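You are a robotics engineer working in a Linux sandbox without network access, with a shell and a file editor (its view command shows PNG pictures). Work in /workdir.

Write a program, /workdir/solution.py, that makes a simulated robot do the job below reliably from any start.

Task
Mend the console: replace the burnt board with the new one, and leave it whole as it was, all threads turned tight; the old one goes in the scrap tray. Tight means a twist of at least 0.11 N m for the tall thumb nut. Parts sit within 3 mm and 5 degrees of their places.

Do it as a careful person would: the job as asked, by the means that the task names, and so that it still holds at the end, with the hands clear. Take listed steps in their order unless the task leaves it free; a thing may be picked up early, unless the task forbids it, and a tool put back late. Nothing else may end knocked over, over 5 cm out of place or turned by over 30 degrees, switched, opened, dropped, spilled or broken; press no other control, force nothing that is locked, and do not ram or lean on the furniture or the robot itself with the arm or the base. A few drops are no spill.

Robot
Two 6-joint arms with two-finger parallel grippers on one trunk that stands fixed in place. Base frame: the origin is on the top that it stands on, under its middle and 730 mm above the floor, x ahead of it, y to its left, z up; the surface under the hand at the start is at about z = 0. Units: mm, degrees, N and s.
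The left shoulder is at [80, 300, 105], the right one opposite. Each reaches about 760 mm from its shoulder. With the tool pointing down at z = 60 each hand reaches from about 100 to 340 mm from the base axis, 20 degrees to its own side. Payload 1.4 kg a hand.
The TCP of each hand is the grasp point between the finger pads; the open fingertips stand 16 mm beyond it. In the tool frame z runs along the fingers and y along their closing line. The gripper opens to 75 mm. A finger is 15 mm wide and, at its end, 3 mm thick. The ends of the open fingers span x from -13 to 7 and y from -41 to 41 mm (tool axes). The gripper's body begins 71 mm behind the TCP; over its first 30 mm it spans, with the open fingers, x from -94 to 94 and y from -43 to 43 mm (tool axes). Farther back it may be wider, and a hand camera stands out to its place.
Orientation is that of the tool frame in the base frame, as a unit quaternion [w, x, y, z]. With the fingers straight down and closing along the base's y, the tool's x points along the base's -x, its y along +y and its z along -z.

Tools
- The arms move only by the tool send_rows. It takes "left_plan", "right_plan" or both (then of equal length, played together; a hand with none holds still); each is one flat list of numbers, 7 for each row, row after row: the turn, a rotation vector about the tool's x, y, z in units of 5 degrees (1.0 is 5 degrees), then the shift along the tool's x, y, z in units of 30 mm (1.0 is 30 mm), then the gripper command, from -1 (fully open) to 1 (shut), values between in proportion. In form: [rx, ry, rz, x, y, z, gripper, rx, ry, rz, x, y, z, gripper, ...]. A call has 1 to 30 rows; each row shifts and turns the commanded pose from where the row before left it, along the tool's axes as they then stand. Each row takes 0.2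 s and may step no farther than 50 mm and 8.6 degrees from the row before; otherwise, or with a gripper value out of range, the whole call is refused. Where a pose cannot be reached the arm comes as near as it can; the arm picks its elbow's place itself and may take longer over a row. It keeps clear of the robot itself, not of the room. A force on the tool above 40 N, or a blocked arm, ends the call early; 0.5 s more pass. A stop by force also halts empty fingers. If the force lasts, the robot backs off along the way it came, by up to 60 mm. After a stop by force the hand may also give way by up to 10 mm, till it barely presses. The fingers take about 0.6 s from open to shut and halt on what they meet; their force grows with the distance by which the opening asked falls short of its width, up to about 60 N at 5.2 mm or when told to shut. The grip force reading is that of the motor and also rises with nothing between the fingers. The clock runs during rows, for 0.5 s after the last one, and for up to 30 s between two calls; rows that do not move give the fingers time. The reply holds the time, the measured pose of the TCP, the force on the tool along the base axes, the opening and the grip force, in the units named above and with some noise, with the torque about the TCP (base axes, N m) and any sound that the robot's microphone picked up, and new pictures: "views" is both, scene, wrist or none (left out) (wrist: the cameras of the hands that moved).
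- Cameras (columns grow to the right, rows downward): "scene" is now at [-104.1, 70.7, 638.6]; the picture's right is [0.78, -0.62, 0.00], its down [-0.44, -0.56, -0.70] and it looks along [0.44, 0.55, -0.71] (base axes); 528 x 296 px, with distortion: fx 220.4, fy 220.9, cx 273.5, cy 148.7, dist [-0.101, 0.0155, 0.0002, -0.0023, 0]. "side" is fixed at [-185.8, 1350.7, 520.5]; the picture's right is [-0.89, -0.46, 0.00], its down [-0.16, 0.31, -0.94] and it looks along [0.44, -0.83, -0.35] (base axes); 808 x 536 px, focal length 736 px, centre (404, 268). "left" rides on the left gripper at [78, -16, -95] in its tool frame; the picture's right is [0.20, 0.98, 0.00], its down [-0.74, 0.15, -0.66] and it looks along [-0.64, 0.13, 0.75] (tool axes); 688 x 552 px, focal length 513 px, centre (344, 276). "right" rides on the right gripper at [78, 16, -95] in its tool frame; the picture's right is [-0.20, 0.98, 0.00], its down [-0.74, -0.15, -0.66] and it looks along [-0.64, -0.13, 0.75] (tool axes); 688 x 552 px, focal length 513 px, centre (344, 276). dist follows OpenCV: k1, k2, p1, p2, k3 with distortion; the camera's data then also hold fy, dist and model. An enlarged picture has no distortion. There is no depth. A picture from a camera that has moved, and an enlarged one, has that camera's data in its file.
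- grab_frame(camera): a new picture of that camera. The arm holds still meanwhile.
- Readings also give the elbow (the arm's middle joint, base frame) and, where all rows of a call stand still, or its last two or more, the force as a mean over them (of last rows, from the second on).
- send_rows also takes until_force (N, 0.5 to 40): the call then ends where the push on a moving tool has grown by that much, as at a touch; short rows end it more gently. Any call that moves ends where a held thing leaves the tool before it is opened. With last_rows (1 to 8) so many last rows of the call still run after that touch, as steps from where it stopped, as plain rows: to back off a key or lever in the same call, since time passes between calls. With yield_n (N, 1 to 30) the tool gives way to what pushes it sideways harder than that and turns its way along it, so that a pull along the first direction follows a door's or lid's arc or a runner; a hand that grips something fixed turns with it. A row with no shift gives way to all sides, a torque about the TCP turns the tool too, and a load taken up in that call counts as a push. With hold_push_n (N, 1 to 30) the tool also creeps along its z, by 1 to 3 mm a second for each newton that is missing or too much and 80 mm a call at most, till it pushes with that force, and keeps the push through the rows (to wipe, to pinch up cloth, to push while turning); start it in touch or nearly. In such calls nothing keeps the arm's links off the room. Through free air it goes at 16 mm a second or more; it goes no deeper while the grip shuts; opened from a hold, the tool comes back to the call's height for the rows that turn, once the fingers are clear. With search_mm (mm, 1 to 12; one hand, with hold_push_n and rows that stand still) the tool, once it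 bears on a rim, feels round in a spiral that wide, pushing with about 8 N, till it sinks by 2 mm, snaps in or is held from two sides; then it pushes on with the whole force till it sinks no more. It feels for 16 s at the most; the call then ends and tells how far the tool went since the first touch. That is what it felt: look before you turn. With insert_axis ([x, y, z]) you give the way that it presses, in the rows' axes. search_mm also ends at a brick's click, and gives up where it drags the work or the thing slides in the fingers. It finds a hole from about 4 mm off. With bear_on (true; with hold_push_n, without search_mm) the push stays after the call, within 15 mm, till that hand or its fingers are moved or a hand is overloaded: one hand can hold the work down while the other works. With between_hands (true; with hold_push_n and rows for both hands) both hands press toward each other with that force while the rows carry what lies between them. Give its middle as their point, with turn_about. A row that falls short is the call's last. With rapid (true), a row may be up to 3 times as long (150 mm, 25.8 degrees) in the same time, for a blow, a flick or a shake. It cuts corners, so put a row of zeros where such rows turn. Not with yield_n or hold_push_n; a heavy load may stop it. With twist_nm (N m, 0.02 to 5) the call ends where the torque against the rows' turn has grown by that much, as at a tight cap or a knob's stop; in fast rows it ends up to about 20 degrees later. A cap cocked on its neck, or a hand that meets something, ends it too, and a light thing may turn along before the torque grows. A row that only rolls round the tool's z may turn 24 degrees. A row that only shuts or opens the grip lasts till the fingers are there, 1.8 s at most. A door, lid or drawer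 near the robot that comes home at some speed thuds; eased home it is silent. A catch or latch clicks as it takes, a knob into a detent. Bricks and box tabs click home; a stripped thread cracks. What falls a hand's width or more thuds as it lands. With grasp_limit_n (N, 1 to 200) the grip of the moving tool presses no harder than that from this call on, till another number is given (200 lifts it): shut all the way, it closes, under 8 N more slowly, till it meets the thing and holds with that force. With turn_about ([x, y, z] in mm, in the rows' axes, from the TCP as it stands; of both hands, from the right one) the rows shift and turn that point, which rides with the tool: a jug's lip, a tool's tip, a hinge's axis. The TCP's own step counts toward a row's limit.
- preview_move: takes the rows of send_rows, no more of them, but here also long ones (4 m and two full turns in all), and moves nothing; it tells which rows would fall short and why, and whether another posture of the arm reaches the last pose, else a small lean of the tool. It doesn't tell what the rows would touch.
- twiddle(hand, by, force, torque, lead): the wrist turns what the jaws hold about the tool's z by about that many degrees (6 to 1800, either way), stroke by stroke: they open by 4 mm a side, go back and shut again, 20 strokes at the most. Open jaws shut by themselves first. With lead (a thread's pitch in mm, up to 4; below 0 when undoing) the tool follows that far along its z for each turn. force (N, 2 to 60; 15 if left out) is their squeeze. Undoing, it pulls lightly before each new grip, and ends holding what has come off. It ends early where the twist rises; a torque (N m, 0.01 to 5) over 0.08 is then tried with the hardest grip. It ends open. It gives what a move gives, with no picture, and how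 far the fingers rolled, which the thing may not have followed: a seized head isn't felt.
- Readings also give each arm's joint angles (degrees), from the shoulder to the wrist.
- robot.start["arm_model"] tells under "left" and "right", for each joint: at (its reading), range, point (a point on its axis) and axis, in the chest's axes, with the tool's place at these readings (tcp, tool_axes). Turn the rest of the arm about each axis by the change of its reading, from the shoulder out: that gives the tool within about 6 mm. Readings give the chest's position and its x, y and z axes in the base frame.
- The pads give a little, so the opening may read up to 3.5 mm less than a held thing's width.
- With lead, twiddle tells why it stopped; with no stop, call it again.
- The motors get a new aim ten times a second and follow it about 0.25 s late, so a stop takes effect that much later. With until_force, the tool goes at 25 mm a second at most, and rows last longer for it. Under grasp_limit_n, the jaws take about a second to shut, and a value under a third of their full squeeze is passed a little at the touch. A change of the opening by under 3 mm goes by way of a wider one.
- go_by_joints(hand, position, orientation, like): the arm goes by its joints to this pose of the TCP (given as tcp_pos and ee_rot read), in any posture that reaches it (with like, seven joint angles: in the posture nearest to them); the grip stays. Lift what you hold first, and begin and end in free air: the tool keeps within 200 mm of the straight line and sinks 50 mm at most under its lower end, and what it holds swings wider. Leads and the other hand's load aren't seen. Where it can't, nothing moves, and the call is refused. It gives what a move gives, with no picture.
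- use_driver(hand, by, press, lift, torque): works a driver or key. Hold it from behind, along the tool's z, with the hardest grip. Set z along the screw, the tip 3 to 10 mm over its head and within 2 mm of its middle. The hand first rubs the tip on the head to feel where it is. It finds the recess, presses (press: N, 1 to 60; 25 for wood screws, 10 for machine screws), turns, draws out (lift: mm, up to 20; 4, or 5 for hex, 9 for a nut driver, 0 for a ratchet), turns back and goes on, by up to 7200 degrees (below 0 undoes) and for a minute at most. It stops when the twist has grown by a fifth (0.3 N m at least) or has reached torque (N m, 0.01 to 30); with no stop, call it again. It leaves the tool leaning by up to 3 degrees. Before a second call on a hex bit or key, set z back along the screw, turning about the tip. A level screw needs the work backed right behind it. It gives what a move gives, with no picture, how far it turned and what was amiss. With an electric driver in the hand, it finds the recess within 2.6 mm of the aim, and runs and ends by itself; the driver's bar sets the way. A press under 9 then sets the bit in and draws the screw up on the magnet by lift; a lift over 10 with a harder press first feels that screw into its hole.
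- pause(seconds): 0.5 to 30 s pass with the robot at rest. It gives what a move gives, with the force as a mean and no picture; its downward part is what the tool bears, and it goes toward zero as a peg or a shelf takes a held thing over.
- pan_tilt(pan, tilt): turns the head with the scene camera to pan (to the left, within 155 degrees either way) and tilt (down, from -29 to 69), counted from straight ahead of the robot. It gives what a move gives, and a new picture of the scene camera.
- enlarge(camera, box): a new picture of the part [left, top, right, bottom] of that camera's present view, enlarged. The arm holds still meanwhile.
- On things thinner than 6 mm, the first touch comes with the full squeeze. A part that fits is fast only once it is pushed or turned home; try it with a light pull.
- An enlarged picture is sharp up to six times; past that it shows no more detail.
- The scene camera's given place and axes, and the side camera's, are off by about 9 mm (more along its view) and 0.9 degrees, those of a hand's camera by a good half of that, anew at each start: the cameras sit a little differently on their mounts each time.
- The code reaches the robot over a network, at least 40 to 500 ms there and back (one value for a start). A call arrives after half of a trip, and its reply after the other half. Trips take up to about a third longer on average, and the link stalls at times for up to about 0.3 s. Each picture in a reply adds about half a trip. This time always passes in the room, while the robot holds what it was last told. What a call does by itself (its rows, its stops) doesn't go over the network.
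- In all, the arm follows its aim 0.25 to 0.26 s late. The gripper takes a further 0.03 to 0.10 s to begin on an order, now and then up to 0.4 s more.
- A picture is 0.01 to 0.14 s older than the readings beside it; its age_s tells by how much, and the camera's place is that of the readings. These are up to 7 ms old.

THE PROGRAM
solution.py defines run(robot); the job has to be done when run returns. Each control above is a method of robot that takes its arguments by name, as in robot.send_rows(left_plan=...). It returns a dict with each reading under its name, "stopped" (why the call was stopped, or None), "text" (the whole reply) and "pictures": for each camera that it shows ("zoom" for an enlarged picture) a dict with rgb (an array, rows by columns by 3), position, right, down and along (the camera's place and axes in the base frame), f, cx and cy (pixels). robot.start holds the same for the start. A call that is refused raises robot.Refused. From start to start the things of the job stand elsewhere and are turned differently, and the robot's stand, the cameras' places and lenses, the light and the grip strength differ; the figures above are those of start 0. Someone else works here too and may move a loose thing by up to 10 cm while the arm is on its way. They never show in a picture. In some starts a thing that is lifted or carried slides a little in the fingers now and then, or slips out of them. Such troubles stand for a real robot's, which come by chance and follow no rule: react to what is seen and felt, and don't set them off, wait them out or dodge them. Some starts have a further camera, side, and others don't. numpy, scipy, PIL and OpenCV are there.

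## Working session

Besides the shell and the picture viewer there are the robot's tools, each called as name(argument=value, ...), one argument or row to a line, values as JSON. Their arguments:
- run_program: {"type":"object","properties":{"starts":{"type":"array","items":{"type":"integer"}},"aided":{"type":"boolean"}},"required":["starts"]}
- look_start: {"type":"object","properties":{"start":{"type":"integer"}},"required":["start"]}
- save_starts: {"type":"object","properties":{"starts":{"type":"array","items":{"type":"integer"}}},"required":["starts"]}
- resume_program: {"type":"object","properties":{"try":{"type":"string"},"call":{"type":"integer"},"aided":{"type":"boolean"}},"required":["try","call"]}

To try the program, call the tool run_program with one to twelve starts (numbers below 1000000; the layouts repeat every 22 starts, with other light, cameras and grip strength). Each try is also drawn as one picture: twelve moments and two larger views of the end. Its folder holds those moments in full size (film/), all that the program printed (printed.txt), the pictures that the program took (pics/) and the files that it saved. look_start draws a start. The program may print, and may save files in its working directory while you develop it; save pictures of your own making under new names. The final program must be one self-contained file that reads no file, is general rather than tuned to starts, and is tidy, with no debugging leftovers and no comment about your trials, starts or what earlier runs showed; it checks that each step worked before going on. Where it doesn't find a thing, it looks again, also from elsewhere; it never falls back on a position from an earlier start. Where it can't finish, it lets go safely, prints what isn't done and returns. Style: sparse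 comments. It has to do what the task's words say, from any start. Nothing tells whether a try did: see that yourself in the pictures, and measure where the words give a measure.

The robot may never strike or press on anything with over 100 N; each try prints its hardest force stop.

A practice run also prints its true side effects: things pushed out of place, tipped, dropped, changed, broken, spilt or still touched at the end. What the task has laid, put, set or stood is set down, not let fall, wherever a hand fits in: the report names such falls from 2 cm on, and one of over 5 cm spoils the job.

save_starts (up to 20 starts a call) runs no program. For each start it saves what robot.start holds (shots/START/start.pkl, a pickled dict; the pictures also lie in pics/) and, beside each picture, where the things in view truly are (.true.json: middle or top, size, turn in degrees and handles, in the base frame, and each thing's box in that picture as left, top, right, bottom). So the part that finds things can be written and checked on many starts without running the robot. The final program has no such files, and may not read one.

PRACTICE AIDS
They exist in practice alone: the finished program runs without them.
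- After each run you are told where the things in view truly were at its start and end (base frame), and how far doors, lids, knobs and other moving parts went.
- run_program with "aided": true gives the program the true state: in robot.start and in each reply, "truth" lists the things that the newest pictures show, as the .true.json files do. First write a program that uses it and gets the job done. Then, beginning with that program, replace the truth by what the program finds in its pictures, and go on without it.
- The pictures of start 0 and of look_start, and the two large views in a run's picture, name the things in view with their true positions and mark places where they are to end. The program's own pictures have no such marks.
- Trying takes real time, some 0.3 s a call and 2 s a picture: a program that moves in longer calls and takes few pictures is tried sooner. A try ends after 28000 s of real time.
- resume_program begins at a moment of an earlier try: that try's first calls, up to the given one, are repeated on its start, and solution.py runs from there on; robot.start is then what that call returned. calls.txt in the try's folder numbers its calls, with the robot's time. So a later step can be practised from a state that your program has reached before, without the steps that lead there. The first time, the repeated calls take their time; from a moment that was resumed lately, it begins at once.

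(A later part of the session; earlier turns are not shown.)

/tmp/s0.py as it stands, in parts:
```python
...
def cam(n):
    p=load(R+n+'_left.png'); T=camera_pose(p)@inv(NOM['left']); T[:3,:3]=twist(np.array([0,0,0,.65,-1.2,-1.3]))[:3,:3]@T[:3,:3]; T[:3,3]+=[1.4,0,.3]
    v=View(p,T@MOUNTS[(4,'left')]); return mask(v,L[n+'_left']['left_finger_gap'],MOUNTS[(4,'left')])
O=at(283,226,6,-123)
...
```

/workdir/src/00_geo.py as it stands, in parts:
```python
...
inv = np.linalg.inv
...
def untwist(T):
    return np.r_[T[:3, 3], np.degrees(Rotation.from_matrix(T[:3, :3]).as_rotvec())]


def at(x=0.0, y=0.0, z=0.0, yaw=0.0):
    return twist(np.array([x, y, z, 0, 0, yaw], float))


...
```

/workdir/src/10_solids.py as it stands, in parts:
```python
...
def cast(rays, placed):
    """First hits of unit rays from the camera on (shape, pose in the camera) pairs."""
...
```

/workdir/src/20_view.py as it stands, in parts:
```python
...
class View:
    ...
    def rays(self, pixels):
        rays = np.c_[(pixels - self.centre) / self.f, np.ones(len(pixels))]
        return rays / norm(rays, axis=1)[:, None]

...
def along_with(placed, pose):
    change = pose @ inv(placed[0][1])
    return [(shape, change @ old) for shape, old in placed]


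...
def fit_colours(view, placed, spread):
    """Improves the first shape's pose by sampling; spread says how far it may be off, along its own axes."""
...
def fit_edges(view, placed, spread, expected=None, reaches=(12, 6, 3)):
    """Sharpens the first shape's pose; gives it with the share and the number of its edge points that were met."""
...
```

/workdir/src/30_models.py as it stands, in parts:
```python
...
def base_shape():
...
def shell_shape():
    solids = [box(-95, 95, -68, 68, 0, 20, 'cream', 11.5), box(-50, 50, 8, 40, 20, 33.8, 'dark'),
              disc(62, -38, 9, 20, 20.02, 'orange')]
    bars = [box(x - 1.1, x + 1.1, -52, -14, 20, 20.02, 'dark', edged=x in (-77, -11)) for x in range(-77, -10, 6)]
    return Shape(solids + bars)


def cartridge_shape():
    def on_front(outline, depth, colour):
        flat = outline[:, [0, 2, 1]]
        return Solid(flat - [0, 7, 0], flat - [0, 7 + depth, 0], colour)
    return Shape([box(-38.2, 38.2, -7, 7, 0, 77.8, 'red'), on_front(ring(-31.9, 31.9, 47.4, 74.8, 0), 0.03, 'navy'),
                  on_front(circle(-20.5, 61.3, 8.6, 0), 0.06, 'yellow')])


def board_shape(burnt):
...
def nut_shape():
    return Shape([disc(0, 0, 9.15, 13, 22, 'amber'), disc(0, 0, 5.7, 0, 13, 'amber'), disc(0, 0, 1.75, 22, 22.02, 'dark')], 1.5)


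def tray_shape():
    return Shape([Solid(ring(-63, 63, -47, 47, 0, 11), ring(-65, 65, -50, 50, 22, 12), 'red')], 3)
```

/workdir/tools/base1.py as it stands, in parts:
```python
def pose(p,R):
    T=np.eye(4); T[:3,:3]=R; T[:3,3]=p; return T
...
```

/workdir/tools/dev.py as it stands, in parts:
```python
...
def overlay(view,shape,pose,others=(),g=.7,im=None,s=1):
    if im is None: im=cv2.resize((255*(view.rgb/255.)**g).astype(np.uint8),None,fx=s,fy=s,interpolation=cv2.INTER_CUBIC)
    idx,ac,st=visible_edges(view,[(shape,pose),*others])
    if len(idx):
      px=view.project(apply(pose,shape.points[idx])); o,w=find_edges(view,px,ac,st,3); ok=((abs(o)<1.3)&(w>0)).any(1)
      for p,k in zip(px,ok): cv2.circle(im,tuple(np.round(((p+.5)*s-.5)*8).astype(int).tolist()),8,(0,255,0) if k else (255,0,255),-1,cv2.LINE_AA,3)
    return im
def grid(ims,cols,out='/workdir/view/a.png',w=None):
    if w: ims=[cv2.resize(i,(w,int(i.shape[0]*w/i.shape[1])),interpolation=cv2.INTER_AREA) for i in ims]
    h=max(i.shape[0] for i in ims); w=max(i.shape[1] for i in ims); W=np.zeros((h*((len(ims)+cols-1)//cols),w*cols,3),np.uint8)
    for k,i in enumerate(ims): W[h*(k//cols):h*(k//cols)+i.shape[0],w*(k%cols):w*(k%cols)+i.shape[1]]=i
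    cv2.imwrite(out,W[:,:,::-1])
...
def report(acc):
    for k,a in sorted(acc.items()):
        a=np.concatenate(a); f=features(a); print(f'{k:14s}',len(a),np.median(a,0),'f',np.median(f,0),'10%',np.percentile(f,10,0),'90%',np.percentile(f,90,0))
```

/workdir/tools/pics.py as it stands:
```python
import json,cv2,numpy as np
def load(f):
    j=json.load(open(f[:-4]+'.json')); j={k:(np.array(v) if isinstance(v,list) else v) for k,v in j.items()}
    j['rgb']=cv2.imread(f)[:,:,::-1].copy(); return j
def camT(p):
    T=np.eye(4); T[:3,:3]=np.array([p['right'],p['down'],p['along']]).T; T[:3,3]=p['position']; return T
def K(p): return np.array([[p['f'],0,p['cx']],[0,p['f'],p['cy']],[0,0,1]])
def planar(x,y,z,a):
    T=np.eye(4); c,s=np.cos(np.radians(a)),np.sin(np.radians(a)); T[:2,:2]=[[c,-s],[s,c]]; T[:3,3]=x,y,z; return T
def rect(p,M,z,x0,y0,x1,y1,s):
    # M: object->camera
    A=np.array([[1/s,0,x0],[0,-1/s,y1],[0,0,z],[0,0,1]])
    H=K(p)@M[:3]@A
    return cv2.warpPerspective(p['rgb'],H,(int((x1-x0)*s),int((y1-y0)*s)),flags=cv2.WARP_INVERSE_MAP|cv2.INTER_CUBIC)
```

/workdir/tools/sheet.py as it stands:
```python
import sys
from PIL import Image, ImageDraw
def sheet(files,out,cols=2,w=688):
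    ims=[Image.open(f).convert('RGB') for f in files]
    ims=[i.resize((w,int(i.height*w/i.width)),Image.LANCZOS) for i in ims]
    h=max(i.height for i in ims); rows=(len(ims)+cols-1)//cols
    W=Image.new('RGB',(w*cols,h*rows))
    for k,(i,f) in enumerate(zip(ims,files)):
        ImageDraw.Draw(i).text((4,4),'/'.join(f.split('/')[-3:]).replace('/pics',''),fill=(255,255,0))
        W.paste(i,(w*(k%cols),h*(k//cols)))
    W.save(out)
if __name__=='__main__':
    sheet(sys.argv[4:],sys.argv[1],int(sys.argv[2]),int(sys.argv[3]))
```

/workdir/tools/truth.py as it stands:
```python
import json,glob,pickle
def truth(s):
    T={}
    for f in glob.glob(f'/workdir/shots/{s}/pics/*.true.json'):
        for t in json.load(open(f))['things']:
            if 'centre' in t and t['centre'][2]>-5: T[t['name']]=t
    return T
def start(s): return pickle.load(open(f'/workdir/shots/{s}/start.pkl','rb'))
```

```bash
cd /workdir; cat tools/arm0.py tools/dev.py; cat /tmp/f3.py /tmp/s0.py
```

```text
JOINTS = [0, 1, 3, 4, 5, 6]
FRICTION = np.array([0.35, 1.15, -0.9, 0.75, 0.7, -0.55])
class Arm:
    def __init__(self, robot, hand):
        self.robot, self.hand = robot, hand
        model = robot.start['arm_model'][hand]
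        chest = np.array(robot.start['chest position'])
        self.zero = np.array(model['at'])[JOINTS]
        self.limits = np.array(model['range'])[JOINTS].T + [[1.0], [-1.0]]
        self.points = np.array(model['point'])[JOINTS] + chest
        axes = np.array(model['axis'])[JOINTS]
        self.axes = axes / norm(axes, axis=1)[:, None]
        self.tool = np.eye(4)
        self.tool[:3, :3] = Rotation.from_matrix(np.array(model['tool_axes']).T).as_matrix()
        self.tool[:3, 3] = model['tcp'] + chest
        self.opening = 75.0; self.log=[]
        self.note(robot.start)
        self.aim = self.q.copy()
    def fk(self, q, jacobian=False):
        T, axes, points = np.eye(4), [], []
        turns = Rotation.from_rotvec(self.axes * np.radians(q - self.zero)[:, None]).as_matrix()
        for point, axis, turn in zip(self.points, self.axes, turns):
            axes.append(T[:3, :3] @ axis)
            points.append(apply(T, point))
            step = np.eye(4)
            step[:3, :3], step[:3, 3] = turn, point - turn @ point
            T = T @ step
        T = T @ self.tool
        if jacobian:
            return T, np.c_[np.radians(np.cross(axes, T[:3, 3] - np.array(points))), axes].T
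        return T
    def ik(self, T, seed):
        q, weight = np.clip(seed, *self.limits), np.array([1, 1, 1, .3, .3, .3])
        for _ in range(40):
            now, J = self.fk(q, True)
            J, error = J * weight[:, None], gap_between(now, T) * weight
            free = np.ones(6, bool)
            for _ in range(2):
                step = np.linalg.solve((J * free).T @ (J * free) + 1e-3 * np.eye(6), (J * free).T @ error)
                free &= ~(((q <= self.limits[0]) & (step < 0)) | ((q >= self.limits[1]) & (step > 0)))
            q = np.clip(q + step * min(1, 15 / max(abs(step).max(), 1e-9)), *self.limits)
            if abs(step).max() < 0.003: break
        return q
    def posture(self, T):
        d = T[:2, 3] - self.points[0, :2]
        bearing = np.degrees(np.arctan2(d[1], d[0]))
        roll = wrap(yaw_of(T @ DOWN) - bearing)
        return self.ik(T, np.array([bearing * self.axes[0, 2], 15, 95, 65, 90, roll * np.sign(self.axes[5, 2])]))
    def note(self, reply):
        self.reply = reply
        w, x, y, z = reply[self.hand + '_ee_rot']
        T = np.eye(4)
        T[:3, :3], T[:3, 3] = Rotation.from_quat([x, y, z, w]).as_matrix(), reply[self.hand + '_tcp_pos']
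        q = np.array(reply[self.hand + '_joint angles'])[JOINTS]
        now, J = self.fk(q, True)
        self.q = q + np.linalg.solve(J.T @ J + 0.3 * np.eye(6), J.T @ gap_between(now, T))
        self.T=T
        self.gap = reply[self.hand + '_finger_gap']
        return reply
    def play(self, path, views='none', **options):
        path = list(path)
        while path:
            rows = []
            for q in path[:30]:
                step = untwist(inv(self.fk(self.aim)) @ self.fk(q))
                rows += [*step[3:] / 5, *step[:3] / 30, 1 - self.opening / 37.5]
                self.aim = q
            path = path[30:]
            r=self.note(self.robot.send_rows(**{self.hand + '_plan': [float(v) for v in rows]}, views='none' if path else views, **options))
            self.log.append(dict({k:v for k,v in r.items() if k!='truth'},aim=self.aim.copy(),q=self.q.copy(),hand=self.hand))
            odd=[(k,v) for k,v in r.items() if not(k.startswith(('left_','right_','chest','head','left joints','right joints')) or k in('t','text','stopped','truth','pictures'))]
            print(r['t'],self.T[:3,3],untwist(self.T@DOWN)[3:],'lag',self.q-self.aim,'F',r[self.hand+'_ft_force'],'gap',self.gap,odd)
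    def line(self, q1, step=35, turn=7.5):
        q0 = self.aim
        A, B = self.fk(q0), self.fk(q1)
        swing = max(norm(gap_between(A, B)[3:]), abs(q1[5] - q0[5] + (q1[0] - q0[0]) * self.axes[0, 2] * np.sign(self.axes[5, 2])))
        n = int(np.ceil(max(1, norm(B[:3, 3] - A[:3, 3]) / step, swing / turn)))
        path = []
        for s in np.arange(1, n + 1) / n:
            q = q0 + s * (q1 - q0)
            T = self.fk(q)
            T[2, 3] = A[2, 3] + s * (B[2, 3] - A[2, 3])
            if norm(B[:2, 3] - A[:2, 3]) < 80: T[:2, 3] = A[:2, 3] + s * (B[:2, 3] - A[:2, 3])
            path.append(self.ik(T, q))
        return path
    def go(self, T, settle=False, step=35, still=1, **options):
        q = self.posture(T)
        path = self.line(q, step)
        if settle:
            for k, size in enumerate(np.linspace(1.8, 0.7, 16)):
                path.append(np.clip(q + (-1) ** (k // 2) * size * FRICTION, self.limits[0]-.8,self.limits[1]+.8))
        self.play(path + [q]*still, **options)
    def grip(self, opening, still=1, **options):
        self.opening = opening
        self.play([self.aim]*still, **options)
import pickle
np.set_printoptions(precision=1,suppress=True,linewidth=200)
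def tool(x,y,z,yaw=0): return at(x,y,z,yaw)@DOWN
import sys,os,pickle,glob,json
sys.path.insert(0,'/workdir/tools')
for f in sorted(glob.glob('/workdir/src/*.py')): exec(compile(open(f).read(),f,'exec'))
from pics import load,rect
np.set_printoptions(precision=2,suppress=True,linewidth=200)
def overlay(view,shape,pose,others=(),g=.7,im=None,s=1):
    if im is None: im=cv2.resize((255*(view.rgb/255.)**g).astype(np.uint8),None,fx=s,fy=s,interpolation=cv2.INTER_CUBIC)
    idx,ac,st=visible_edges(view,[(shape,pose),*others])
    if len(idx):
      px=view.project(apply(pose,shape.points[idx])); o,w=find_edges(view,px,ac,st,3); ok=((abs(o)<1.3)&(w>0)).any(1)
      for p,k in zip(px,ok): cv2.circle(im,tuple(np.round(((p+.5)*s-.5)*8).astype(int).tolist()),8,(0,255,0) if k else (255,0,255),-1,cv2.LINE_AA,3)
    return im
def grid(ims,cols,out='/workdir/view/a.png',w=None):
    if w: ims=[cv2.resize(i,(w,int(i.shape[0]*w/i.shape[1])),interpolation=cv2.INTER_AREA) for i in ims]
    h=max(i.shape[0] for i in ims); w=max(i.shape[1] for i in ims); W=np.zeros((h*((len(ims)+cols-1)//cols),w*cols,3),np.uint8)
    for k,i in enumerate(ims): W[h*(k//cols):h*(k//cols)+i.shape[0],w*(k%cols):w*(k%cols)+i.shape[1]]=i
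    cv2.imwrite(out,W[:,:,::-1])
def fit_params(build,par,free,views,poses,spread,others=None,reaches=(6,4,3,2),psig=3.,extra=None,group=None,backdrop='mat',keep=None,quiet=False,spacing=2.):
    """Joint edge fit of shape parameters and poses. build(par,i)->solids; group[i]=pose index of view i"""
    par=dict(par); p0=dict(par); poses=list(poses); P0=list(poses); n=len(poses); m=len(free)
    if group is None: group=list(range(n))
    if extra is None: extra=[0]*len(views)
    for reach in reaches:
        H=np.zeros((m+6*n,m+6*n)); g=np.zeros(m+6*n); tot=[]; cache={}
        for i,v in enumerate(views):
            if extra[i] not in cache:
                S=Shape(build(par,extra[i]),spacing,backdrop); dS=[]
                for k in free:
                    so=build(dict(par,**{k:par[k]+.01}),extra[i]); D=[]
                    for a,b in zip(S.solids,so):
                        for (a0,a1),(b0,b1) in zip(a.edges,b.edges):
                            L=norm(a1-a0)
                            if L>.05:
                                q=max(1,round(L/spacing)); t=(np.arange(q)[:,None]+.5)/q; D.append(((b0-a0)*(1-t)+(b1-a1)*t)/.01)
                    dS.append(np.concatenate(D))
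                cache[extra[i]]=S,(np.stack(dS,2) if m else np.zeros((len(S.points),3,0)))
            S,dS=cache[extra[i]]; gi=group[i]; P=poses[gi]
            idx,ac,st=visible_edges(v,[(S,P),*(others(i,P) if others else ())])
            if keep is not None: k=keep(S.points[idx]); idx,ac,st=idx[k],ac[k],st[k]
            if len(idx)<5: tot.append(0); continue
            pts=S.points[idx]; o,w=find_edges(v,v.project(apply(P,pts)),ac,st,reach)
            W=w/(1+(o/(.5*reach))**2)**2; pk=np.arange(len(idx)),W.argmax(1); o=o[pk]; W=W[pk]; tot.append(((abs(o)<1)&(W>0)).mean())
            J=np.einsum('nk,nkj->nj',ac,pixel_jacobian(v,P,pts)); Jp=np.einsum('nj,njk->nk',J[:,:3],dS[idx])
            A=np.c_[Jp,J]; ii=np.r_[:m,m+6*gi:m+6*gi+6]
            H[np.ix_(ii,ii)]+=A.T*W@A; g[ii]+=A.T*W@o
        for gi in range(n):
            ii=np.arange(m+6*gi,m+6*gi+6); k=1/np.square(spread,dtype=float); H[ii,ii]+=k; g[ii]-=k*untwist(inv(P0[gi])@poses[gi])
        H[range(m),range(m)]+=1/psig**2; g[:m]-=np.array([par[k]-p0[k] for k in free])/psig**2
        x=np.linalg.solve(H,g)
        for j,k in enumerate(free): par[k]+=x[j]
        poses=[P@twist(x[m+6*i:m+6*i+6]) for i,P in enumerate(poses)]
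    sd=np.sqrt(np.diag(inv(H)))
    if not quiet: print(', '.join(f'{k}={par[k]:.2f}({sd[j]:.2f})' for j,k in enumerate(free))); print('share',np.array(tot))
    return par,poses
def logs(run):
    """picture file -> log entry (matched by content)"""
    L=pickle.load(open(f'/workdir/runs/{run}/log.pkl','rb')); out={}
    for f in sorted(glob.glob(f'/workdir/runs/{run}/pics/*_left.png')+glob.glob(f'/workdir/runs/{run}/pics/*_right.png')):
        p=load(f); c=f.split('_')[-1][:-4]
        for l in L:
            if c in l.get('pictures',{}) and np.array_equal(l['pictures'][c]['rgb'][:20],p['rgb'][:20]): out[os.path.basename(f)[:-4]]=l
    return out
def mosaic(views,poses,z,x0,y0,x1,y1,s,g=.6,ticks=10,how='median'):
    A=np.array([[1/s,0,x0],[0,-1/s,y1],[0,0,z],[0,0,1]]); st=[]
    for v,M in zip(views,poses):
        H=np.array([[v.f,0,v.centre[0]],[0,v.f,v.centre[1]],[0,0,1]])@M[:3]@A; sz=(int((x1-x0)*s),int((y1-y0)*s))
        im=cv2.warpPerspective(v.rgb,H,sz,flags=cv2.WARP_INVERSE_MAP|cv2.INTER_CUBIC).astype(np.float32)
        m=cv2.warpPerspective((~v.hidden).astype(np.uint8),H,sz,flags=cv2.WARP_INVERSE_MAP|cv2.INTER_NEAREST); im[m==0]=np.nan; st.append(im.astype(np.float16))
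    import warnings; warnings.simplefilter('ignore')
    im=np.concatenate([np.nan_to_num((np.nanmedian if how=='median' else np.nanmean)(np.array([a[r:r+50] for a in st],np.float32),0)) for r in range(0,sz[1],50)]); im=(255*(im/255)**g).astype(np.uint8).copy()
    for x in range(int(np.ceil(x0/ticks)*ticks),int(x1),ticks): u=int((x-x0)*s); cv2.line(im,(u,0),(u,8),(255,255,0)); cv2.putText(im,str(x),(u-8,20),0,.35,(255,255,0))
    for y in range(int(np.ceil(y0/ticks)*ticks),int(y1),ticks): u=int((y1-y)*s); cv2.line(im,(0,u),(8,u),(255,255,0)); cv2.putText(im,str(y),(10,u+4),0,.35,(255,255,0))
    return im
NOM={'left':twist(np.array([78.1,-16.4,-94.5,-34.31,-28.0,74.72])),'right':twist(np.array([78.1,16.4,-94.5,-29.46,-36.24,96.82]))}
MOUNTS={(k//2,['left','right'][k%2]):inv(p) for k,p in enumerate(pickle.load(open('/workdir/view/mounts.pkl','rb'))[1])}
def mask(v,gap,mount):
    m=np.zeros(v.hidden.shape,np.uint8); m[-60:]=1
    for s in finger_shape(gap).solids: cv2.fillConvexPoly(m,cv2.convexHull(v.project(apply(inv(mount),s.corners)).astype(np.int32)),1)
    v.hidden=cv2.dilate(m,np.ones((9,9)))>0; return v
def crop(f,x,y,w,s,g=.6,h=None):
    rgb=load(f)['rgb'] if isinstance(f,str) else f
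    return cv2.resize((255*(rgb[y:y+(h or w),x:x+w]/255.)**g).astype(np.uint8),None,fx=s,fy=s,interpolation=cv2.INTER_CUBIC)
def colours(views,shapes,poses,acc=None):
    acc={} if acc is None else acc
    for v,S,P in zip(views,shapes,poses):
        px=np.stack(np.meshgrid(np.arange(0,v.size[0],3),np.arange(0,v.size[1],3)),-1); d,n,c,it,ow=cast(v.rays(px.reshape(-1,2)),[(S,P)])
        up=n@P[:3,2]; lab=np.where(it<0,-1,c*2+(up<.7)).reshape(px.shape[:2]).astype(np.float32)
        ok=(cv2.erode(lab,np.ones((3,3)))==cv2.dilate(lab,np.ones((3,3))))&(lab>=0)&~v.hidden[::3,::3]
        for l in np.unique(lab[ok]).astype(int): acc.setdefault(NAMES[l//2]+['','|side'][l%2],[]).append(v.rgb[::3,::3][ok&(lab==l)])
    return acc
def report(acc):
    for k,a in sorted(acc.items()):
        a=np.concatenate(a); f=features(a); print(f'{k:14s}',len(a),np.median(a,0),'f',np.median(f,0),'10%',np.percentile(f,10,0),'90%',np.percentile(f,90,0))
exec(open('/workdir/tools/dev.py').read())
from truth import start
import time
NOM={'left':twist(np.array([78.1,-16.4,-94.5,-34.31,-28.0,74.72])),'right':twist(np.array([78.1,16.4,-94.5,-29.46,-36.24,96.82]))}
par=dict(xf=7,b0=-3,b1=-13,b2=-38,b3=-45,z0=16,z1=-10,z2=-46,i0=0,i1=0.2,i2=2,o0=2.6,o1=6.5,o2=21.,o3=24,xf2=7)
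def fingers(p,gap):
    S=[(p['z0'],p['b0'],p['xf'],p['i0'],p['o0']),(p['z1'],p['b1'],p['xf'],p['i1'],p['o1']),(p['z2'],p['b2'],p['xf'],p['i2'],p['o2'])]
    out=[]
    for s in (-1,1):
        R=[ring(b,f,s*(gap/2+i),s*(gap/2+o),z) for z,b,f,i,o in S]
        out+=[Solid(a,b,'dark') for a,b in zip(R,R[1:])]
    return out
def silhouette(view,shape,pose):
    idx,ac,st=visible_edges(view,shape,pose); k=shape.points[idx,2]>-44
    return idx[k],ac[k],st[k]
def coarse(view,gap,M):
    S=Shape(fingers(par,gap)); P=inv(M); idx,ac,st=silhouette(view,S,P)
    ac=ac*np.sign(-st[:,:1]) if 0 else ac
    g=cv2.GaussianBlur(view.features[...,0],(0,0),2.5); gx,gy=cv2.Sobel(g,-1,1,0)/8,cv2.Sobel(g,-1,0,1)/8
    sg=np.sign(st[:,0]); X=apply(P,S.points[idx])
    T=np.stack(np.meshgrid(np.arange(-12,12.1,.8),np.arange(-12,12.1,.8),np.arange(-18,18.1,1.5)),-1).reshape(-1,3)
    u=np.clip(view.project(X[None]+T[:,None]),0,view.size-1).round().astype(int)
    sc=np.clip((gx[u[...,1],u[...,0]]*ac[:,0]+gy[u[...,1],u[...,0]]*ac[:,1])*sg,-.005,.015).mean(1)
    return at(*T[sc.argmax()])@P,sc.max()
if __name__=='__main__':
    G=[]
    for s in range(22):
        st=start(s)
        for h in ['left','right']: G.append((h,[(View(st['pictures'][h]),75.)]))
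    for h,ns in (('left','029 030 031 033 034'),('right','040 042 043 044 045')):
        G.append((h,[(View(load(f'runs/011_start4/pics/{n}_{h}.png')),g) for n,g in zip(ns.split(),[75,60,45,30,15])]))
    P=[]
    for h,vs in G:
        p,sc=coarse(vs[0][0],75,NOM[h]); P.append(p); print(h,untwist(p@NOM[h]),round(sc,4))
    pickle.dump(P,open('/tmp/fP.pkl','wb'))
    grid([overlay(G[i][1][0][0],Shape(fingers(par,75)),P[i]) for i in (0,1,2,7,8,13)],3)
exec(open('/workdir/tools/dev.py').read())
L=logs('011_start4'); R='runs/011_start4/pics/'
def cam(n):
    p=load(R+n+'_left.png'); T=camera_pose(p)@inv(NOM['left']); T[:3,:3]=twist(np.array([0,0,0,.65,-1.2,-1.3]))[:3,:3]@T[:3,:3]; T[:3,3]+=[1.4,0,.3]
    v=View(p,T@MOUNTS[(4,'left')]); return mask(v,L[n+'_left']['left_finger_gap'],MOUNTS[(4,'left')])
O=at(283,226,6,-123)
if __name__=='__main__':
    V=[cam(n) for n in '002 003 005 006 008 009 011 012 055 067'.split()]; P=[inv(v.pose)@O for v in V]
    V2=[cam(n) for n in '015 016 017 019 020 022'.split()]; P2=[inv(v.pose)@at(242,-22,6,22) for v in V2]
    grid([mosaic(V,P,46,-105,-78,105,78,4.5),mosaic(V[-1:],P[-1:],58,-70,-10,70,60,6.7),mosaic(V2,P2,1.6,-40,-30,40,30,11),crop(R+'067_left.png',150,0,400,2.3,h=330)],2)
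```

```bash
cd /workdir; export OMP_NUM_THREADS=1; R=runs/011_start4/pics; python3 tools/sheet.py view/a.png 4 480 $R/002_left.png $R/008_left.png $R/015_left.png $R/025_left.png $R/057_left.png $R/070_left.png $R/080_left.png $R/090_left.png $R/052_*.png $R/096_*.png shots/4/pics/*scene.png shots/4/pics/*left.png; ls shots/4/pics; cat tools/truth.py tools/pics.py
```

```text
000_left.json
000_left.png
000_left.true.json
000_right.json
000_right.png
000_right.true.json
000_scene.json
000_scene.png
000_scene.true.json
000_side.json
000_side.png
000_side.true.json
import json,glob,pickle
def truth(s):
    T={}
    for f in glob.glob(f'/workdir/shots/{s}/pics/*.true.json'):
        for t in json.load(open(f))['things']:
            if 'centre' in t and t['centre'][2]>-5: T[t['name']]=t
    return T
def start(s): return pickle.load(open(f'/workdir/shots/{s}/start.pkl','rb'))
import json,cv2,numpy as np
def load(f):
    j=json.load(open(f[:-4]+'.json')); j={k:(np.array(v) if isinstance(v,list) else v) for k,v in j.items()}
    j['rgb']=cv2.imread(f)[:,:,::-1].copy(); return j
def camT(p):
    T=np.eye(4); T[:3,:3]=np.array([p['right'],p['down'],p['along']]).T; T[:3,3]=p['position']; return T
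def K(p): return np.array([[p['f'],0,p['cx']],[0,p['f'],p['cy']],[0,0,1]])
def planar(x,y,z,a):
    T=np.eye(4); c,s=np.cos(np.radians(a)),np.sin(np.radians(a)); T[:2,:2]=[[c,-s],[s,c]]; T[:3,3]=x,y,z; return T
def rect(p,M,z,x0,y0,x1,y1,s):
    # M: object->camera
    A=np.array([[1/s,0,x0],[0,-1/s,y1],[0,0,z],[0,0,1]])
    H=K(p)@M[:3]@A
    return cv2.warpPerspective(p['rgb'],H,(int((x1-x0)*s),int((y1-y0)*s)),flags=cv2.WARP_INVERSE_MAP|cv2.INTER_CUBIC)
```

View /workdir/view/a.png

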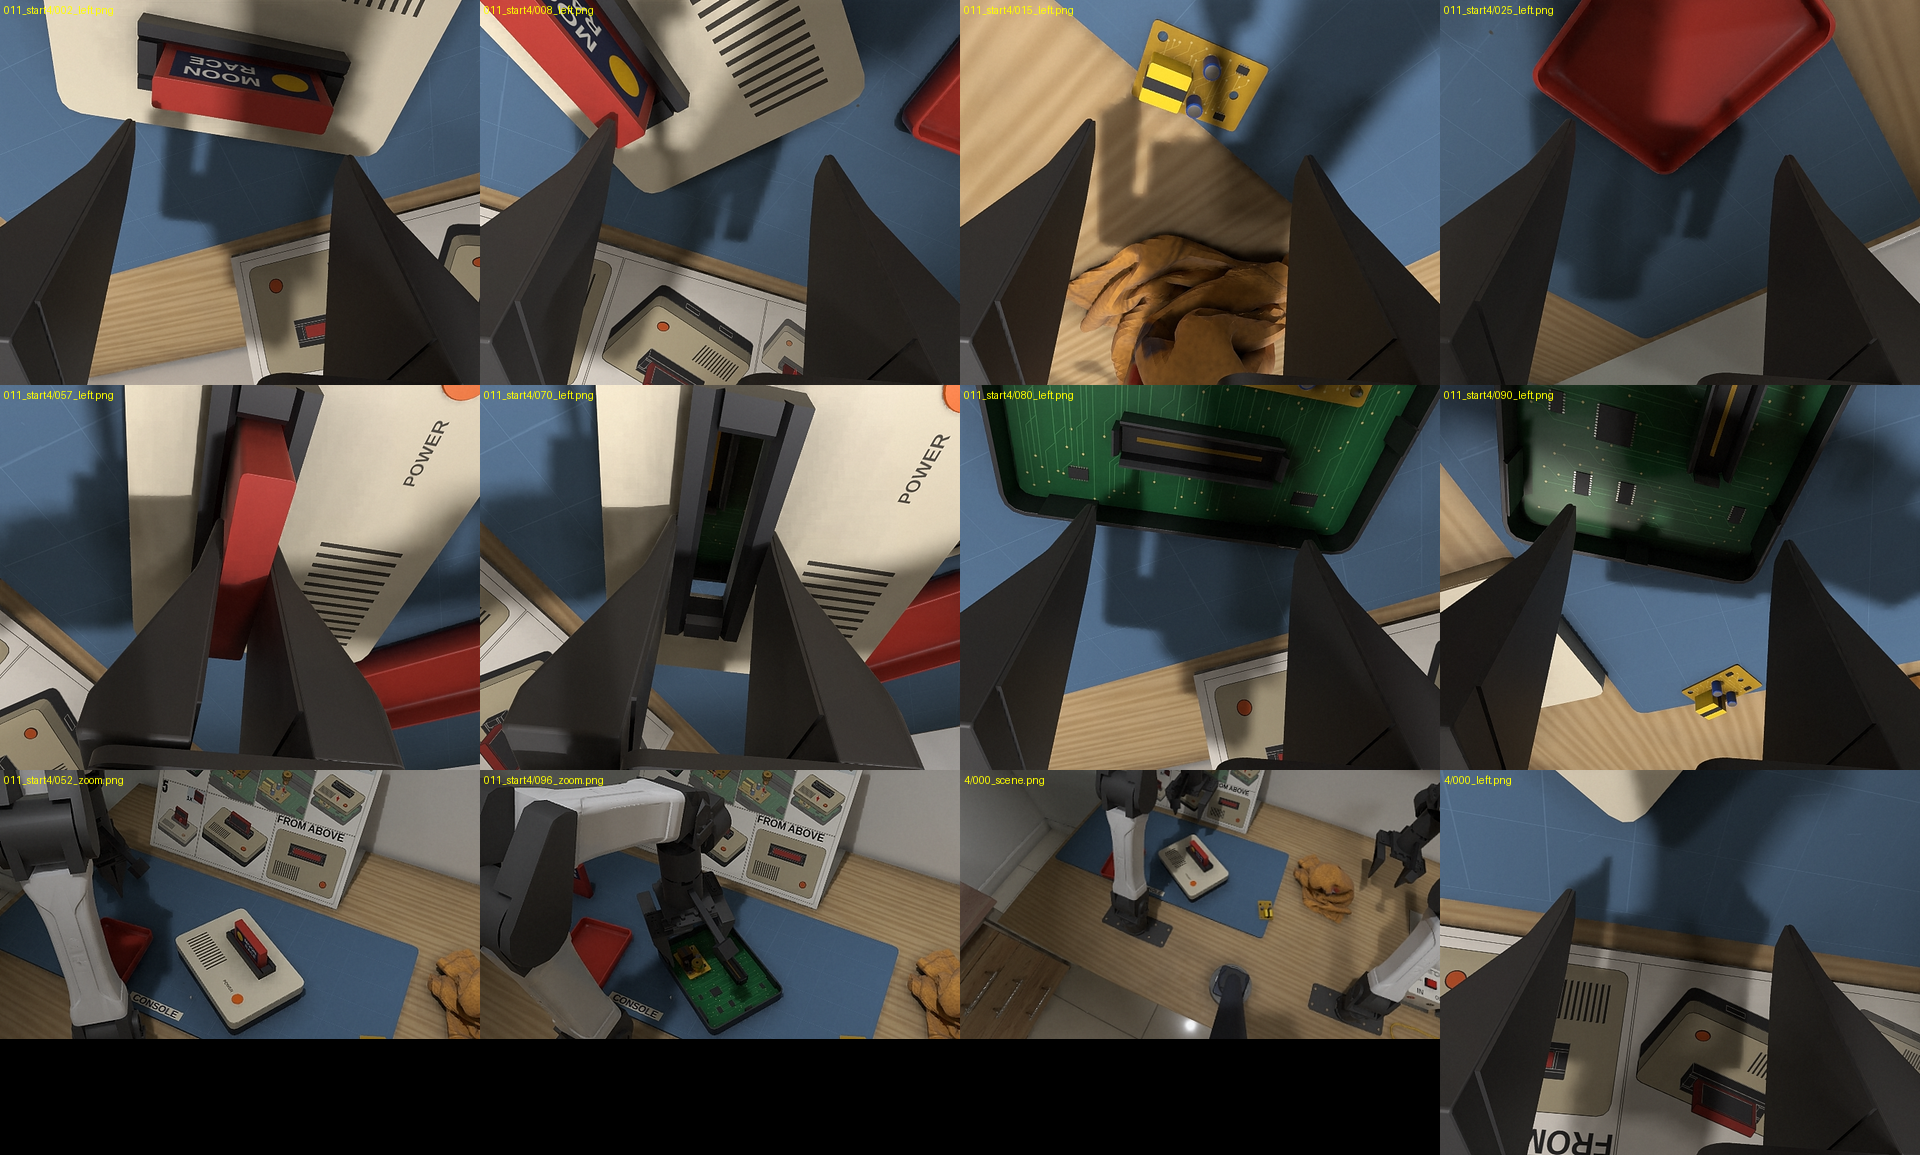

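```bash
cd /workdir; export OMP_NUM_THREADS=1; cat > /tmp/t1.py <<'E'
exec(open('/tmp/s0.py').read().split("if __name__")[0])
import time
SH,CA,BA,NB,OB,NU,TR=shell_shape(),cartridge_shape(),base_shape(),board_shape(False),board_shape(True),nut_shape(),tray_shape()
cases=[]
for n in '002 003 005 006 008 009 011 012'.split(): cases.append((n,[(SH,O@at(0,0,24)),(CA,O@at(0,24,12)),(BA,O)]))
for n in '015 016 017 019 020 022'.split(): cases.append((n,[(NB,at(242,-22,6,22))]))
for n in '025 026'.split(): cases.append((n,[(TR,at(222,438,6,-174))]))
for n in '079 080 082 083 085 086 088 090'.split():
    if n+'_left' in L: cases.append((n,[(BA,O),(OB,O@at(-38,-28,14)),(NU,O@at(-18,-28,15.6))]))
if __name__=='__main__':
  ims=[]
  for n,pl in cases:
    v=cam(n); pl=[(s,inv(v.pose)@p) for s,p in pl]; t=time.time()
    p,sc=fit_colours(v,pl,np.array([8,8,4,2,2,5.])); t1=time.time()
    p2,sh,cnt=fit_edges(v,along_with(pl,p),[8,8,5,3,3,6],pl[0][1]); t2=time.time()
    print(n,untwist(inv(pl[0][1])@p),round(sc,2),untwist(inv(pl[0][1])@p2),round(sh,2),cnt,round(t1-t,2),round(t2-t1,2))
    ims.append(overlay(v,pl[0][0],p2,along_with(pl,p2)[1:]))
  grid(ims,6,w=330)
E
python3 /tmp/t1.py
```

```text
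002 [-1.91  0.55 -1.32  0.84 -0.7  -1.26] 0.7 [-0.89 -0.13 -0.29  0.14  0.15 -0.16] 0.99 251 0.04 0.02
003 [-1.35 -0.7  -1.48 -0.27  0.07 -0.14] 0.67 [-1.16 -0.73 -0.61 -0.01  0.09 -0.25] 1.0 274 0.04 0.02
005 [-8.34  0.92 -2.13  0.51 -0.34 -0.1 ] 0.78 [-5.93  1.09 -0.73  0.31 -3.09 -0.18] 0.61 260 0.04 0.02
006 [-17.56   1.39  -1.29   0.22  -0.76   1.2 ] 0.66 [-17.67   1.49  -0.4    0.18   0.15  -0.01] 0.55 183 0.04 0.02
008 [-0.35  0.38 -1.31 -0.06 -0.67  0.36] 0.66 [-0.18  0.65 -0.6   0.26  0.23  0.15] 1.0 212 0.04 0.01
009 [-1.58 -0.57 -1.27 -0.01 -0.07  0.61] 0.65 [-1.87 -0.46 -0.41 -0.08  0.06 -0.24] 0.99 193 0.04 0.01
011 [-2.78 -0.54 -1.3  -0.    0.17 -0.34] 0.67 [-2.66 -0.92 -1.43 -0.06 -0.07  0.05] 0.91 315 0.04 0.02
012 [15.41 -0.72 -1.48 -1.01  2.54  3.64] 0.65 [-2.12 -0.87 -1.11 -0.24  0.14 -0.05] 0.92 160 0.04 0.02
015 [ 2.37  1.86 -0.42  1.59 -0.13 -0.66] 0.7 [ 1.35  2.72  2.15  0.23 -0.01 -0.53] 0.89 516 0.04 0.02
016 [ 3.52  1.44  0.   -0.17  0.78  0.09] 0.7 [ 3.01  2.16  2.22  0.08 -0.16 -0.26] 0.92 503 0.04 0.02
017 [3.61 1.42 0.66 0.32 1.31 1.08] 0.76 [ 2.18  1.31  2.97  0.11 -0.03 -0.27] 0.91 540 0.04 0.02
019 [ 5.16  2.4  -1.96  0.75  0.   -1.72] 0.73 [ 1.9   0.77  2.38  0.17  0.25 -0.36] 0.84 487 0.03 0.02
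020 [ 1.11  0.78  0.07 -0.32 -0.25 -0.25] 0.69 [ 1.31  2.02  2.08  0.08  0.2  -0.77] 0.83 482 0.03 0.01
022 [ 2.37  0.88  0.72 -1.66 -1.45  0.36] 0.69 [ 1.91  1.36  1.21  0.47  0.1  -0.89] 0.83 504 0.04 0.02
025 [-6.1   5.42  2.98 -0.04 -0.02  4.53] 0.74 [-3.44  3.05 -0.23 -0.01  0.88  0.16] 0.89 90 0.02 0.01
026 [-10.36  -1.97   2.13   0.69  -0.34   0.43] 0.6 [-4.54  2.46 -1.12  1.26  0.7   0.21] 0.93 78 0.02 0.01
079 [-2.43  0.94 -1.44 -0.66  0.3   1.94] 0.6 [-0.58 -0.28  0.19  0.05 -0.06  0.01] 0.91 552 0.05 0.05
080 [-0.59  0.04  1.39 -0.42  0.29  0.41] 0.61 [-0.44 -0.4  -0.08  0.05 -0.01  0.08] 0.87 493 0.05 0.04
082 [ 0.61  1.82 -0.31  0.15 -0.79  0.05] 0.64 [ 1.54  1.06  0.29  0.01 -0.12 -0.13] 0.89 646 0.05 0.05
083 [ 1.    1.76  0.59 -0.54  1.67 -0.09] 0.6 [ 0.52  1.58  0.52  0.32 -0.53 -0.02] 0.88 371 0.05 0.04
085 [0.6  0.71 0.17 0.46 0.15 1.83] 0.57 [ 1.07  0.74 -0.03  0.29 -0.1  -0.1 ] 0.91 324 0.06 0.03
088 [-0.05 -0.35 -0.86  0.47 -0.22 -0.71] 0.58 [-2.1  -1.41  0.16 -0.19  0.4   0.18] 0.82 404 0.04 0.04
090 [ 4.71 -0.51 -0.04 -0.68  0.92 -0.63] 0.54 [-1.79 -0.41 -0.96 -0.13 -0.13 -0.02] 0.77 378 0.03 0.03
```

View /workdir/view/a.png

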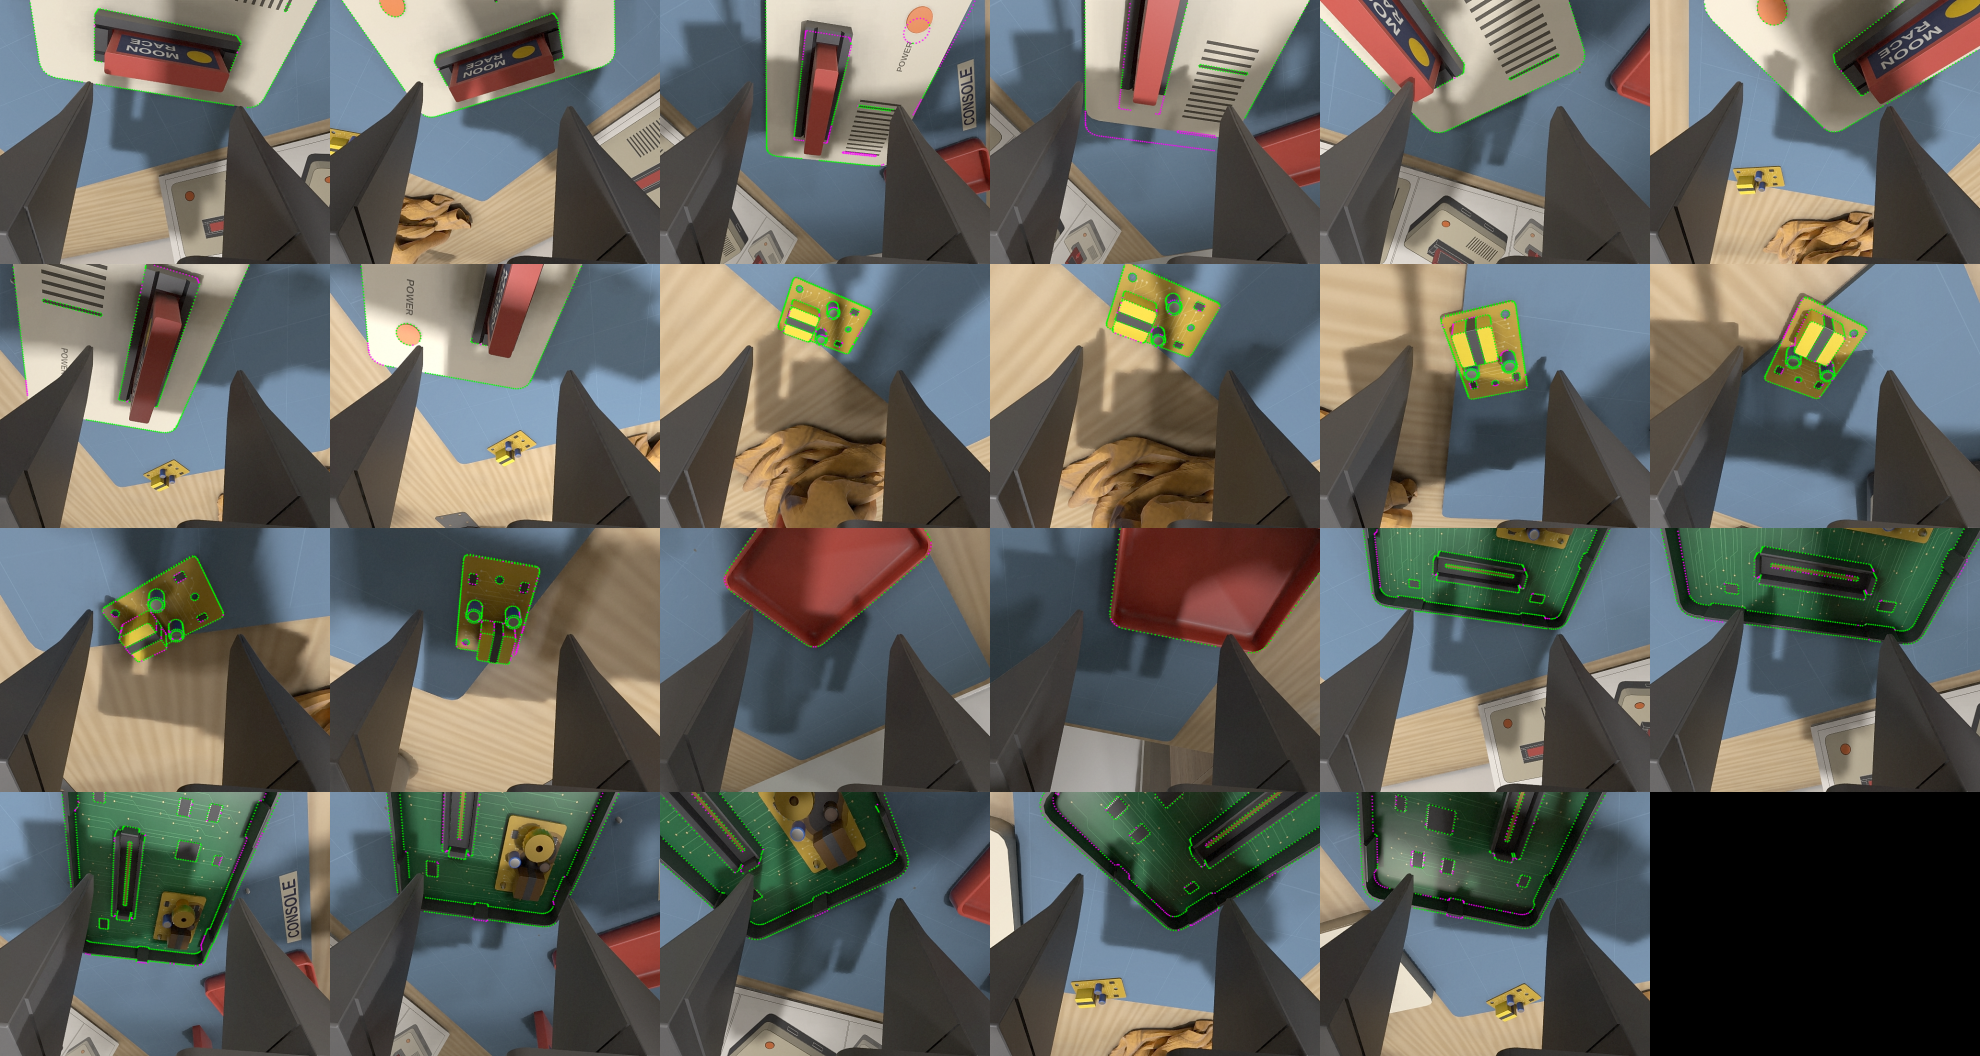

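```bash
cd /workdir; export OMP_NUM_THREADS=1; cat > /tmp/t2.py <<'E'
exec(open('/tmp/t1.py').read().split("if __name__")[0].replace('''split("if __name__")''','''split("if "+"__name__")''') if 0 else '')
E
cp /tmp/s0.py tools/s0.py; sed -i '/^if __name__/,$d' tools/s0.py; sed -e '1s#.*#exec(open("/workdir/tools/s0.py").read())#' -e '/^if __name__/,$d' /tmp/t1.py > tools/cases.py
cat > /tmp/t2.py <<'E'
exec(open('/workdir/tools/cases.py').read())
acc={}
for n,pl in cases:
    v=cam(n); pl=[(s,inv(v.pose)@p) for s,p in pl]
    p2,sh,cnt=fit_edges(v,pl,[8,8,5,3,3,6],pl[0][1]); print(n,round(sh,2),end='; ')
    pl=along_with(pl,p2)
    px=np.stack(np.meshgrid(np.arange(0,v.size[0],2),np.arange(0,v.size[1],2)),-1); d,nr,c,it,ow=cast(v.rays(px.reshape(-1,2)),pl)
    up=nr@v.pose[2,:3]; lab=np.where(it<0,-1,it*1000+c*2+(up<.7)).reshape(px.shape[:2]).astype(np.float32)
    ok=(cv2.erode(lab,np.ones((3,3)))==cv2.dilate(lab,np.ones((3,3))))&(lab>=0)&~v.hidden[::2,::2]
    for l in np.unique(lab[ok]).astype(int):
        nm={SH:'SH',CA:'CA',BA:'BA',NB:'NB',OB:'OB',NU:'NU',TR:'TR'}[pl[l//1000][0]]; l2=l%1000
        acc.setdefault(NAMES[l2//2]+['','|side'][l2%2]+' '+nm,[]).append(v.rgb[::2,::2][ok&(lab==l)])
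print(); report(acc); print(dict(zip(NAMES,PALETTE.round(2).tolist())))
E
python3 /tmp/t2.py
```

```text
002 0.99; 003 1.0; 005 0.96; 006 0.93; 008 1.0; 009 0.99; 011 0.91; 012 0.92; 015 0.89; 016 0.92; 017 0.9; 019 0.84; 020 0.84; 022 0.83; 025 0.84; 026 0.87; 079 0.91; 080 0.87; 082 0.89; 083 0.88; 085 0.91; 088 0.83; 090 0.77; 
amber BA       900 [90. 66. 20.] f [1.82 0.92 0.3 ] 10% [1.53 0.77 0.24] 90% [1.98 1.13 0.37]
amber NB       19482 [93. 69. 20.] f [1.82 0.97 0.34] 10% [1.53 0.8  0.26] 90% [2.14 1.2  0.42]
amber NU       1581 [89. 67. 21.] f [1.82 0.9  0.3 ] 10% [1.56 0.83 0.27] 90% [2.01 1.13 0.38]
amber OB       4315 [81. 60. 16.] f [1.76 0.98 0.34] 10% [1.53 0.67 0.18] 90% [2.08 1.13 0.42]
amber|side NU  265 [51. 46.  4.] f [1.52 1.22 0.61] 10% [1.41 0.88 0.48] 90% [1.69 1.6  0.8 ]
blue|side NB   758 [28. 26. 40.] f [ 1.6  -0.26 -0.13] 10% [ 1.41 -0.63 -0.18] 90% [ 1.84  0.   -0.07]
blue|side OB   140 [30. 29. 44.] f [ 1.66 -0.26 -0.13] 10% [ 1.3  -0.59 -0.19] 90% [ 1.74  0.04 -0.06]
brown OB       1780 [38. 25. 14.] f [1.52 0.6  0.06] 10% [ 1.43  0.07 -0.03] 90% [1.68 0.78 0.12]
brown|side OB  347 [18.  9.  2.] f [1.19 0.72 0.06] 10% [ 1.05  0.52 -0.05] 90% [1.4  0.93 0.23]
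cream SH       128102 [149. 138. 119.] f [2.23 0.14 0.03] 10% [1.99 0.12 0.02] 90% [2.42 0.19 0.04]
dark BA        16586 [32. 31. 31.] f [ 1.63  0.02 -0.01] 10% [ 1.17 -0.01 -0.03] 90% [1.9  0.13 0.03]
dark NB        1673 [60. 59. 60.] f [ 1.88  0.   -0.02] 10% [ 1.35 -0.01 -0.03] 90% [1.95 0.14 0.02]
dark NU        28 [23.5 14.   3. ] f [1.29 0.77 0.12] 10% [1.04 0.63 0.01] 90% [1.37 0.92 0.19]
dark OB        407 [26. 25. 24.] f [ 1.55  0.02 -0.01] 10% [ 1.49 -0.   -0.03] 90% [1.7  0.09 0.02]
dark SH        15490 [24. 19. 18.] f [ 1.48  0.09 -0.02] 10% [ 1.08 -0.01 -0.24] 90% [1.91 0.44 0.02]
dark|side BA   24805 [ 8. 13.  9.] f [ 1.25 -0.    0.17] 10% [ 1.   -0.1   0.02] 90% [1.44 0.07 0.34]
dark|side NB   281 [49. 40. 28.] f [1.7  0.3  0.03] 10% [ 1.2   0.24 -0.02] 90% [1.75 0.36 0.05]
dark|side OB   146 [9.  7.  5.5] f [1.16 0.17 0.01] 10% [ 1.02  0.1  -0.06] 90% [1.29 0.45 0.06]
dark|side SH   2664 [45. 41. 36.] f [1.73 0.15 0.03] 10% [1.43 0.12 0.01] 90% [1.91 0.21 0.04]
green BA       103850 [23. 57. 33.] f [ 1.68 -0.15  0.49] 10% [ 1.29 -0.26  0.27] 90% [1.97 0.02 0.62]
grey NB        666 [64.  59.5 54. ] f [1.88 0.11 0.01] 10% [1.65 0.08 0.  ] 90% [2.06 0.2  0.04]
grey OB        258 [63. 57. 47.] f [1.85 0.18 0.  ] 10% [ 1.67  0.05 -0.04] 90% [2.11 0.29 0.02]
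mat NB         219 [ 71.  87. 103.] f [ 2.03 -0.25  0.01] 10% [ 1.35 -0.28 -0.  ] 90% [ 2.1  -0.16  0.03]
mat OB         45 [50. 38. 15.] f [1.61 0.74 0.22] 10% [1.51 0.43 0.11] 90% [1.76 0.93 0.29]
navy|side CA   6234 [29. 30. 43.] f [ 1.65 -0.2  -0.11] 10% [ 1.43 -0.29 -0.14] 90% [2.21 0.05 0.01]
orange SH      1763 [229. 122.  69.] f [ 2.2   0.8  -0.05] 10% [ 2.02  0.6  -0.07] 90% [ 2.31  0.91 -0.01]
red CA         19422 [161.  56.  49.] f [ 1.99  0.81 -0.34] 10% [ 1.58  0.64 -0.37] 90% [ 2.1   0.9  -0.29]
red TR         38593 [66. 16. 11.] f [ 1.54  0.96 -0.36] 10% [ 1.36  0.68 -0.43] 90% [ 1.92  1.14 -0.31]
red|side CA    1980 [85. 34. 27.] f [ 1.75  0.74 -0.27] 10% [ 1.58  0.6  -0.32] 90% [ 1.86  0.86 -0.21]
yellow NB      4078 [243. 206.  46.] f [2.22 1.09 0.5 ] 10% [1.69 1.02 0.45] 90% [2.26 1.17 0.54]
yellow|side CA 940 [150. 112.  14.] f [1.92 1.44 0.6 ] 10% [1.67 1.36 0.55] 90% [1.96 1.51 0.64]
yellow|side NB 1511 [131. 101.  18.] f [1.91 1.23 0.5 ] 10% [1.48 1.04 0.4 ] 90% [1.99 1.38 0.6 ]
{'mat': [2.069999933242798, -0.3199999928474426, 0.029999999329447746], 'wood': [2.2799999713897705, 0.36000001430511475, 0.05000000074505806], 'cream': [2.4100000858306885, 0.12999999523162842, 0.019999999552965164], 'red': [1.9600000381469727, 0.8999999761581421, -0.38999998569488525], 'orange': [2.200000047683716, 0.8299999833106995, -0.03999999910593033], 'yellow': [2.2200000286102295, 1.1200000047683716, 0.5199999809265137], 'amber': [2.059999942779541, 1.0800000429153442, 0.4000000059604645], 'green': [1.940000057220459, -0.20000000298023224, 0.550000011920929], 'dark': [1.840000033378601, 0.009999999776482582, -0.009999999776482582], 'blue': [1.8899999856948853, -0.7900000214576721, -0.20000000298023224], 'navy': [1.7999999523162842, -0.3400000035762787, -0.1599999964237213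], 'grey': [2.1600000858306885, 0.05999999865889549, 0.0], 'brown': [1.8799999952316284, 0.47999998927116394, 0.019999999552965164], 'ochre': [2.140000104904175, 0.8299999833106995, 0.15000000596046448]}
```

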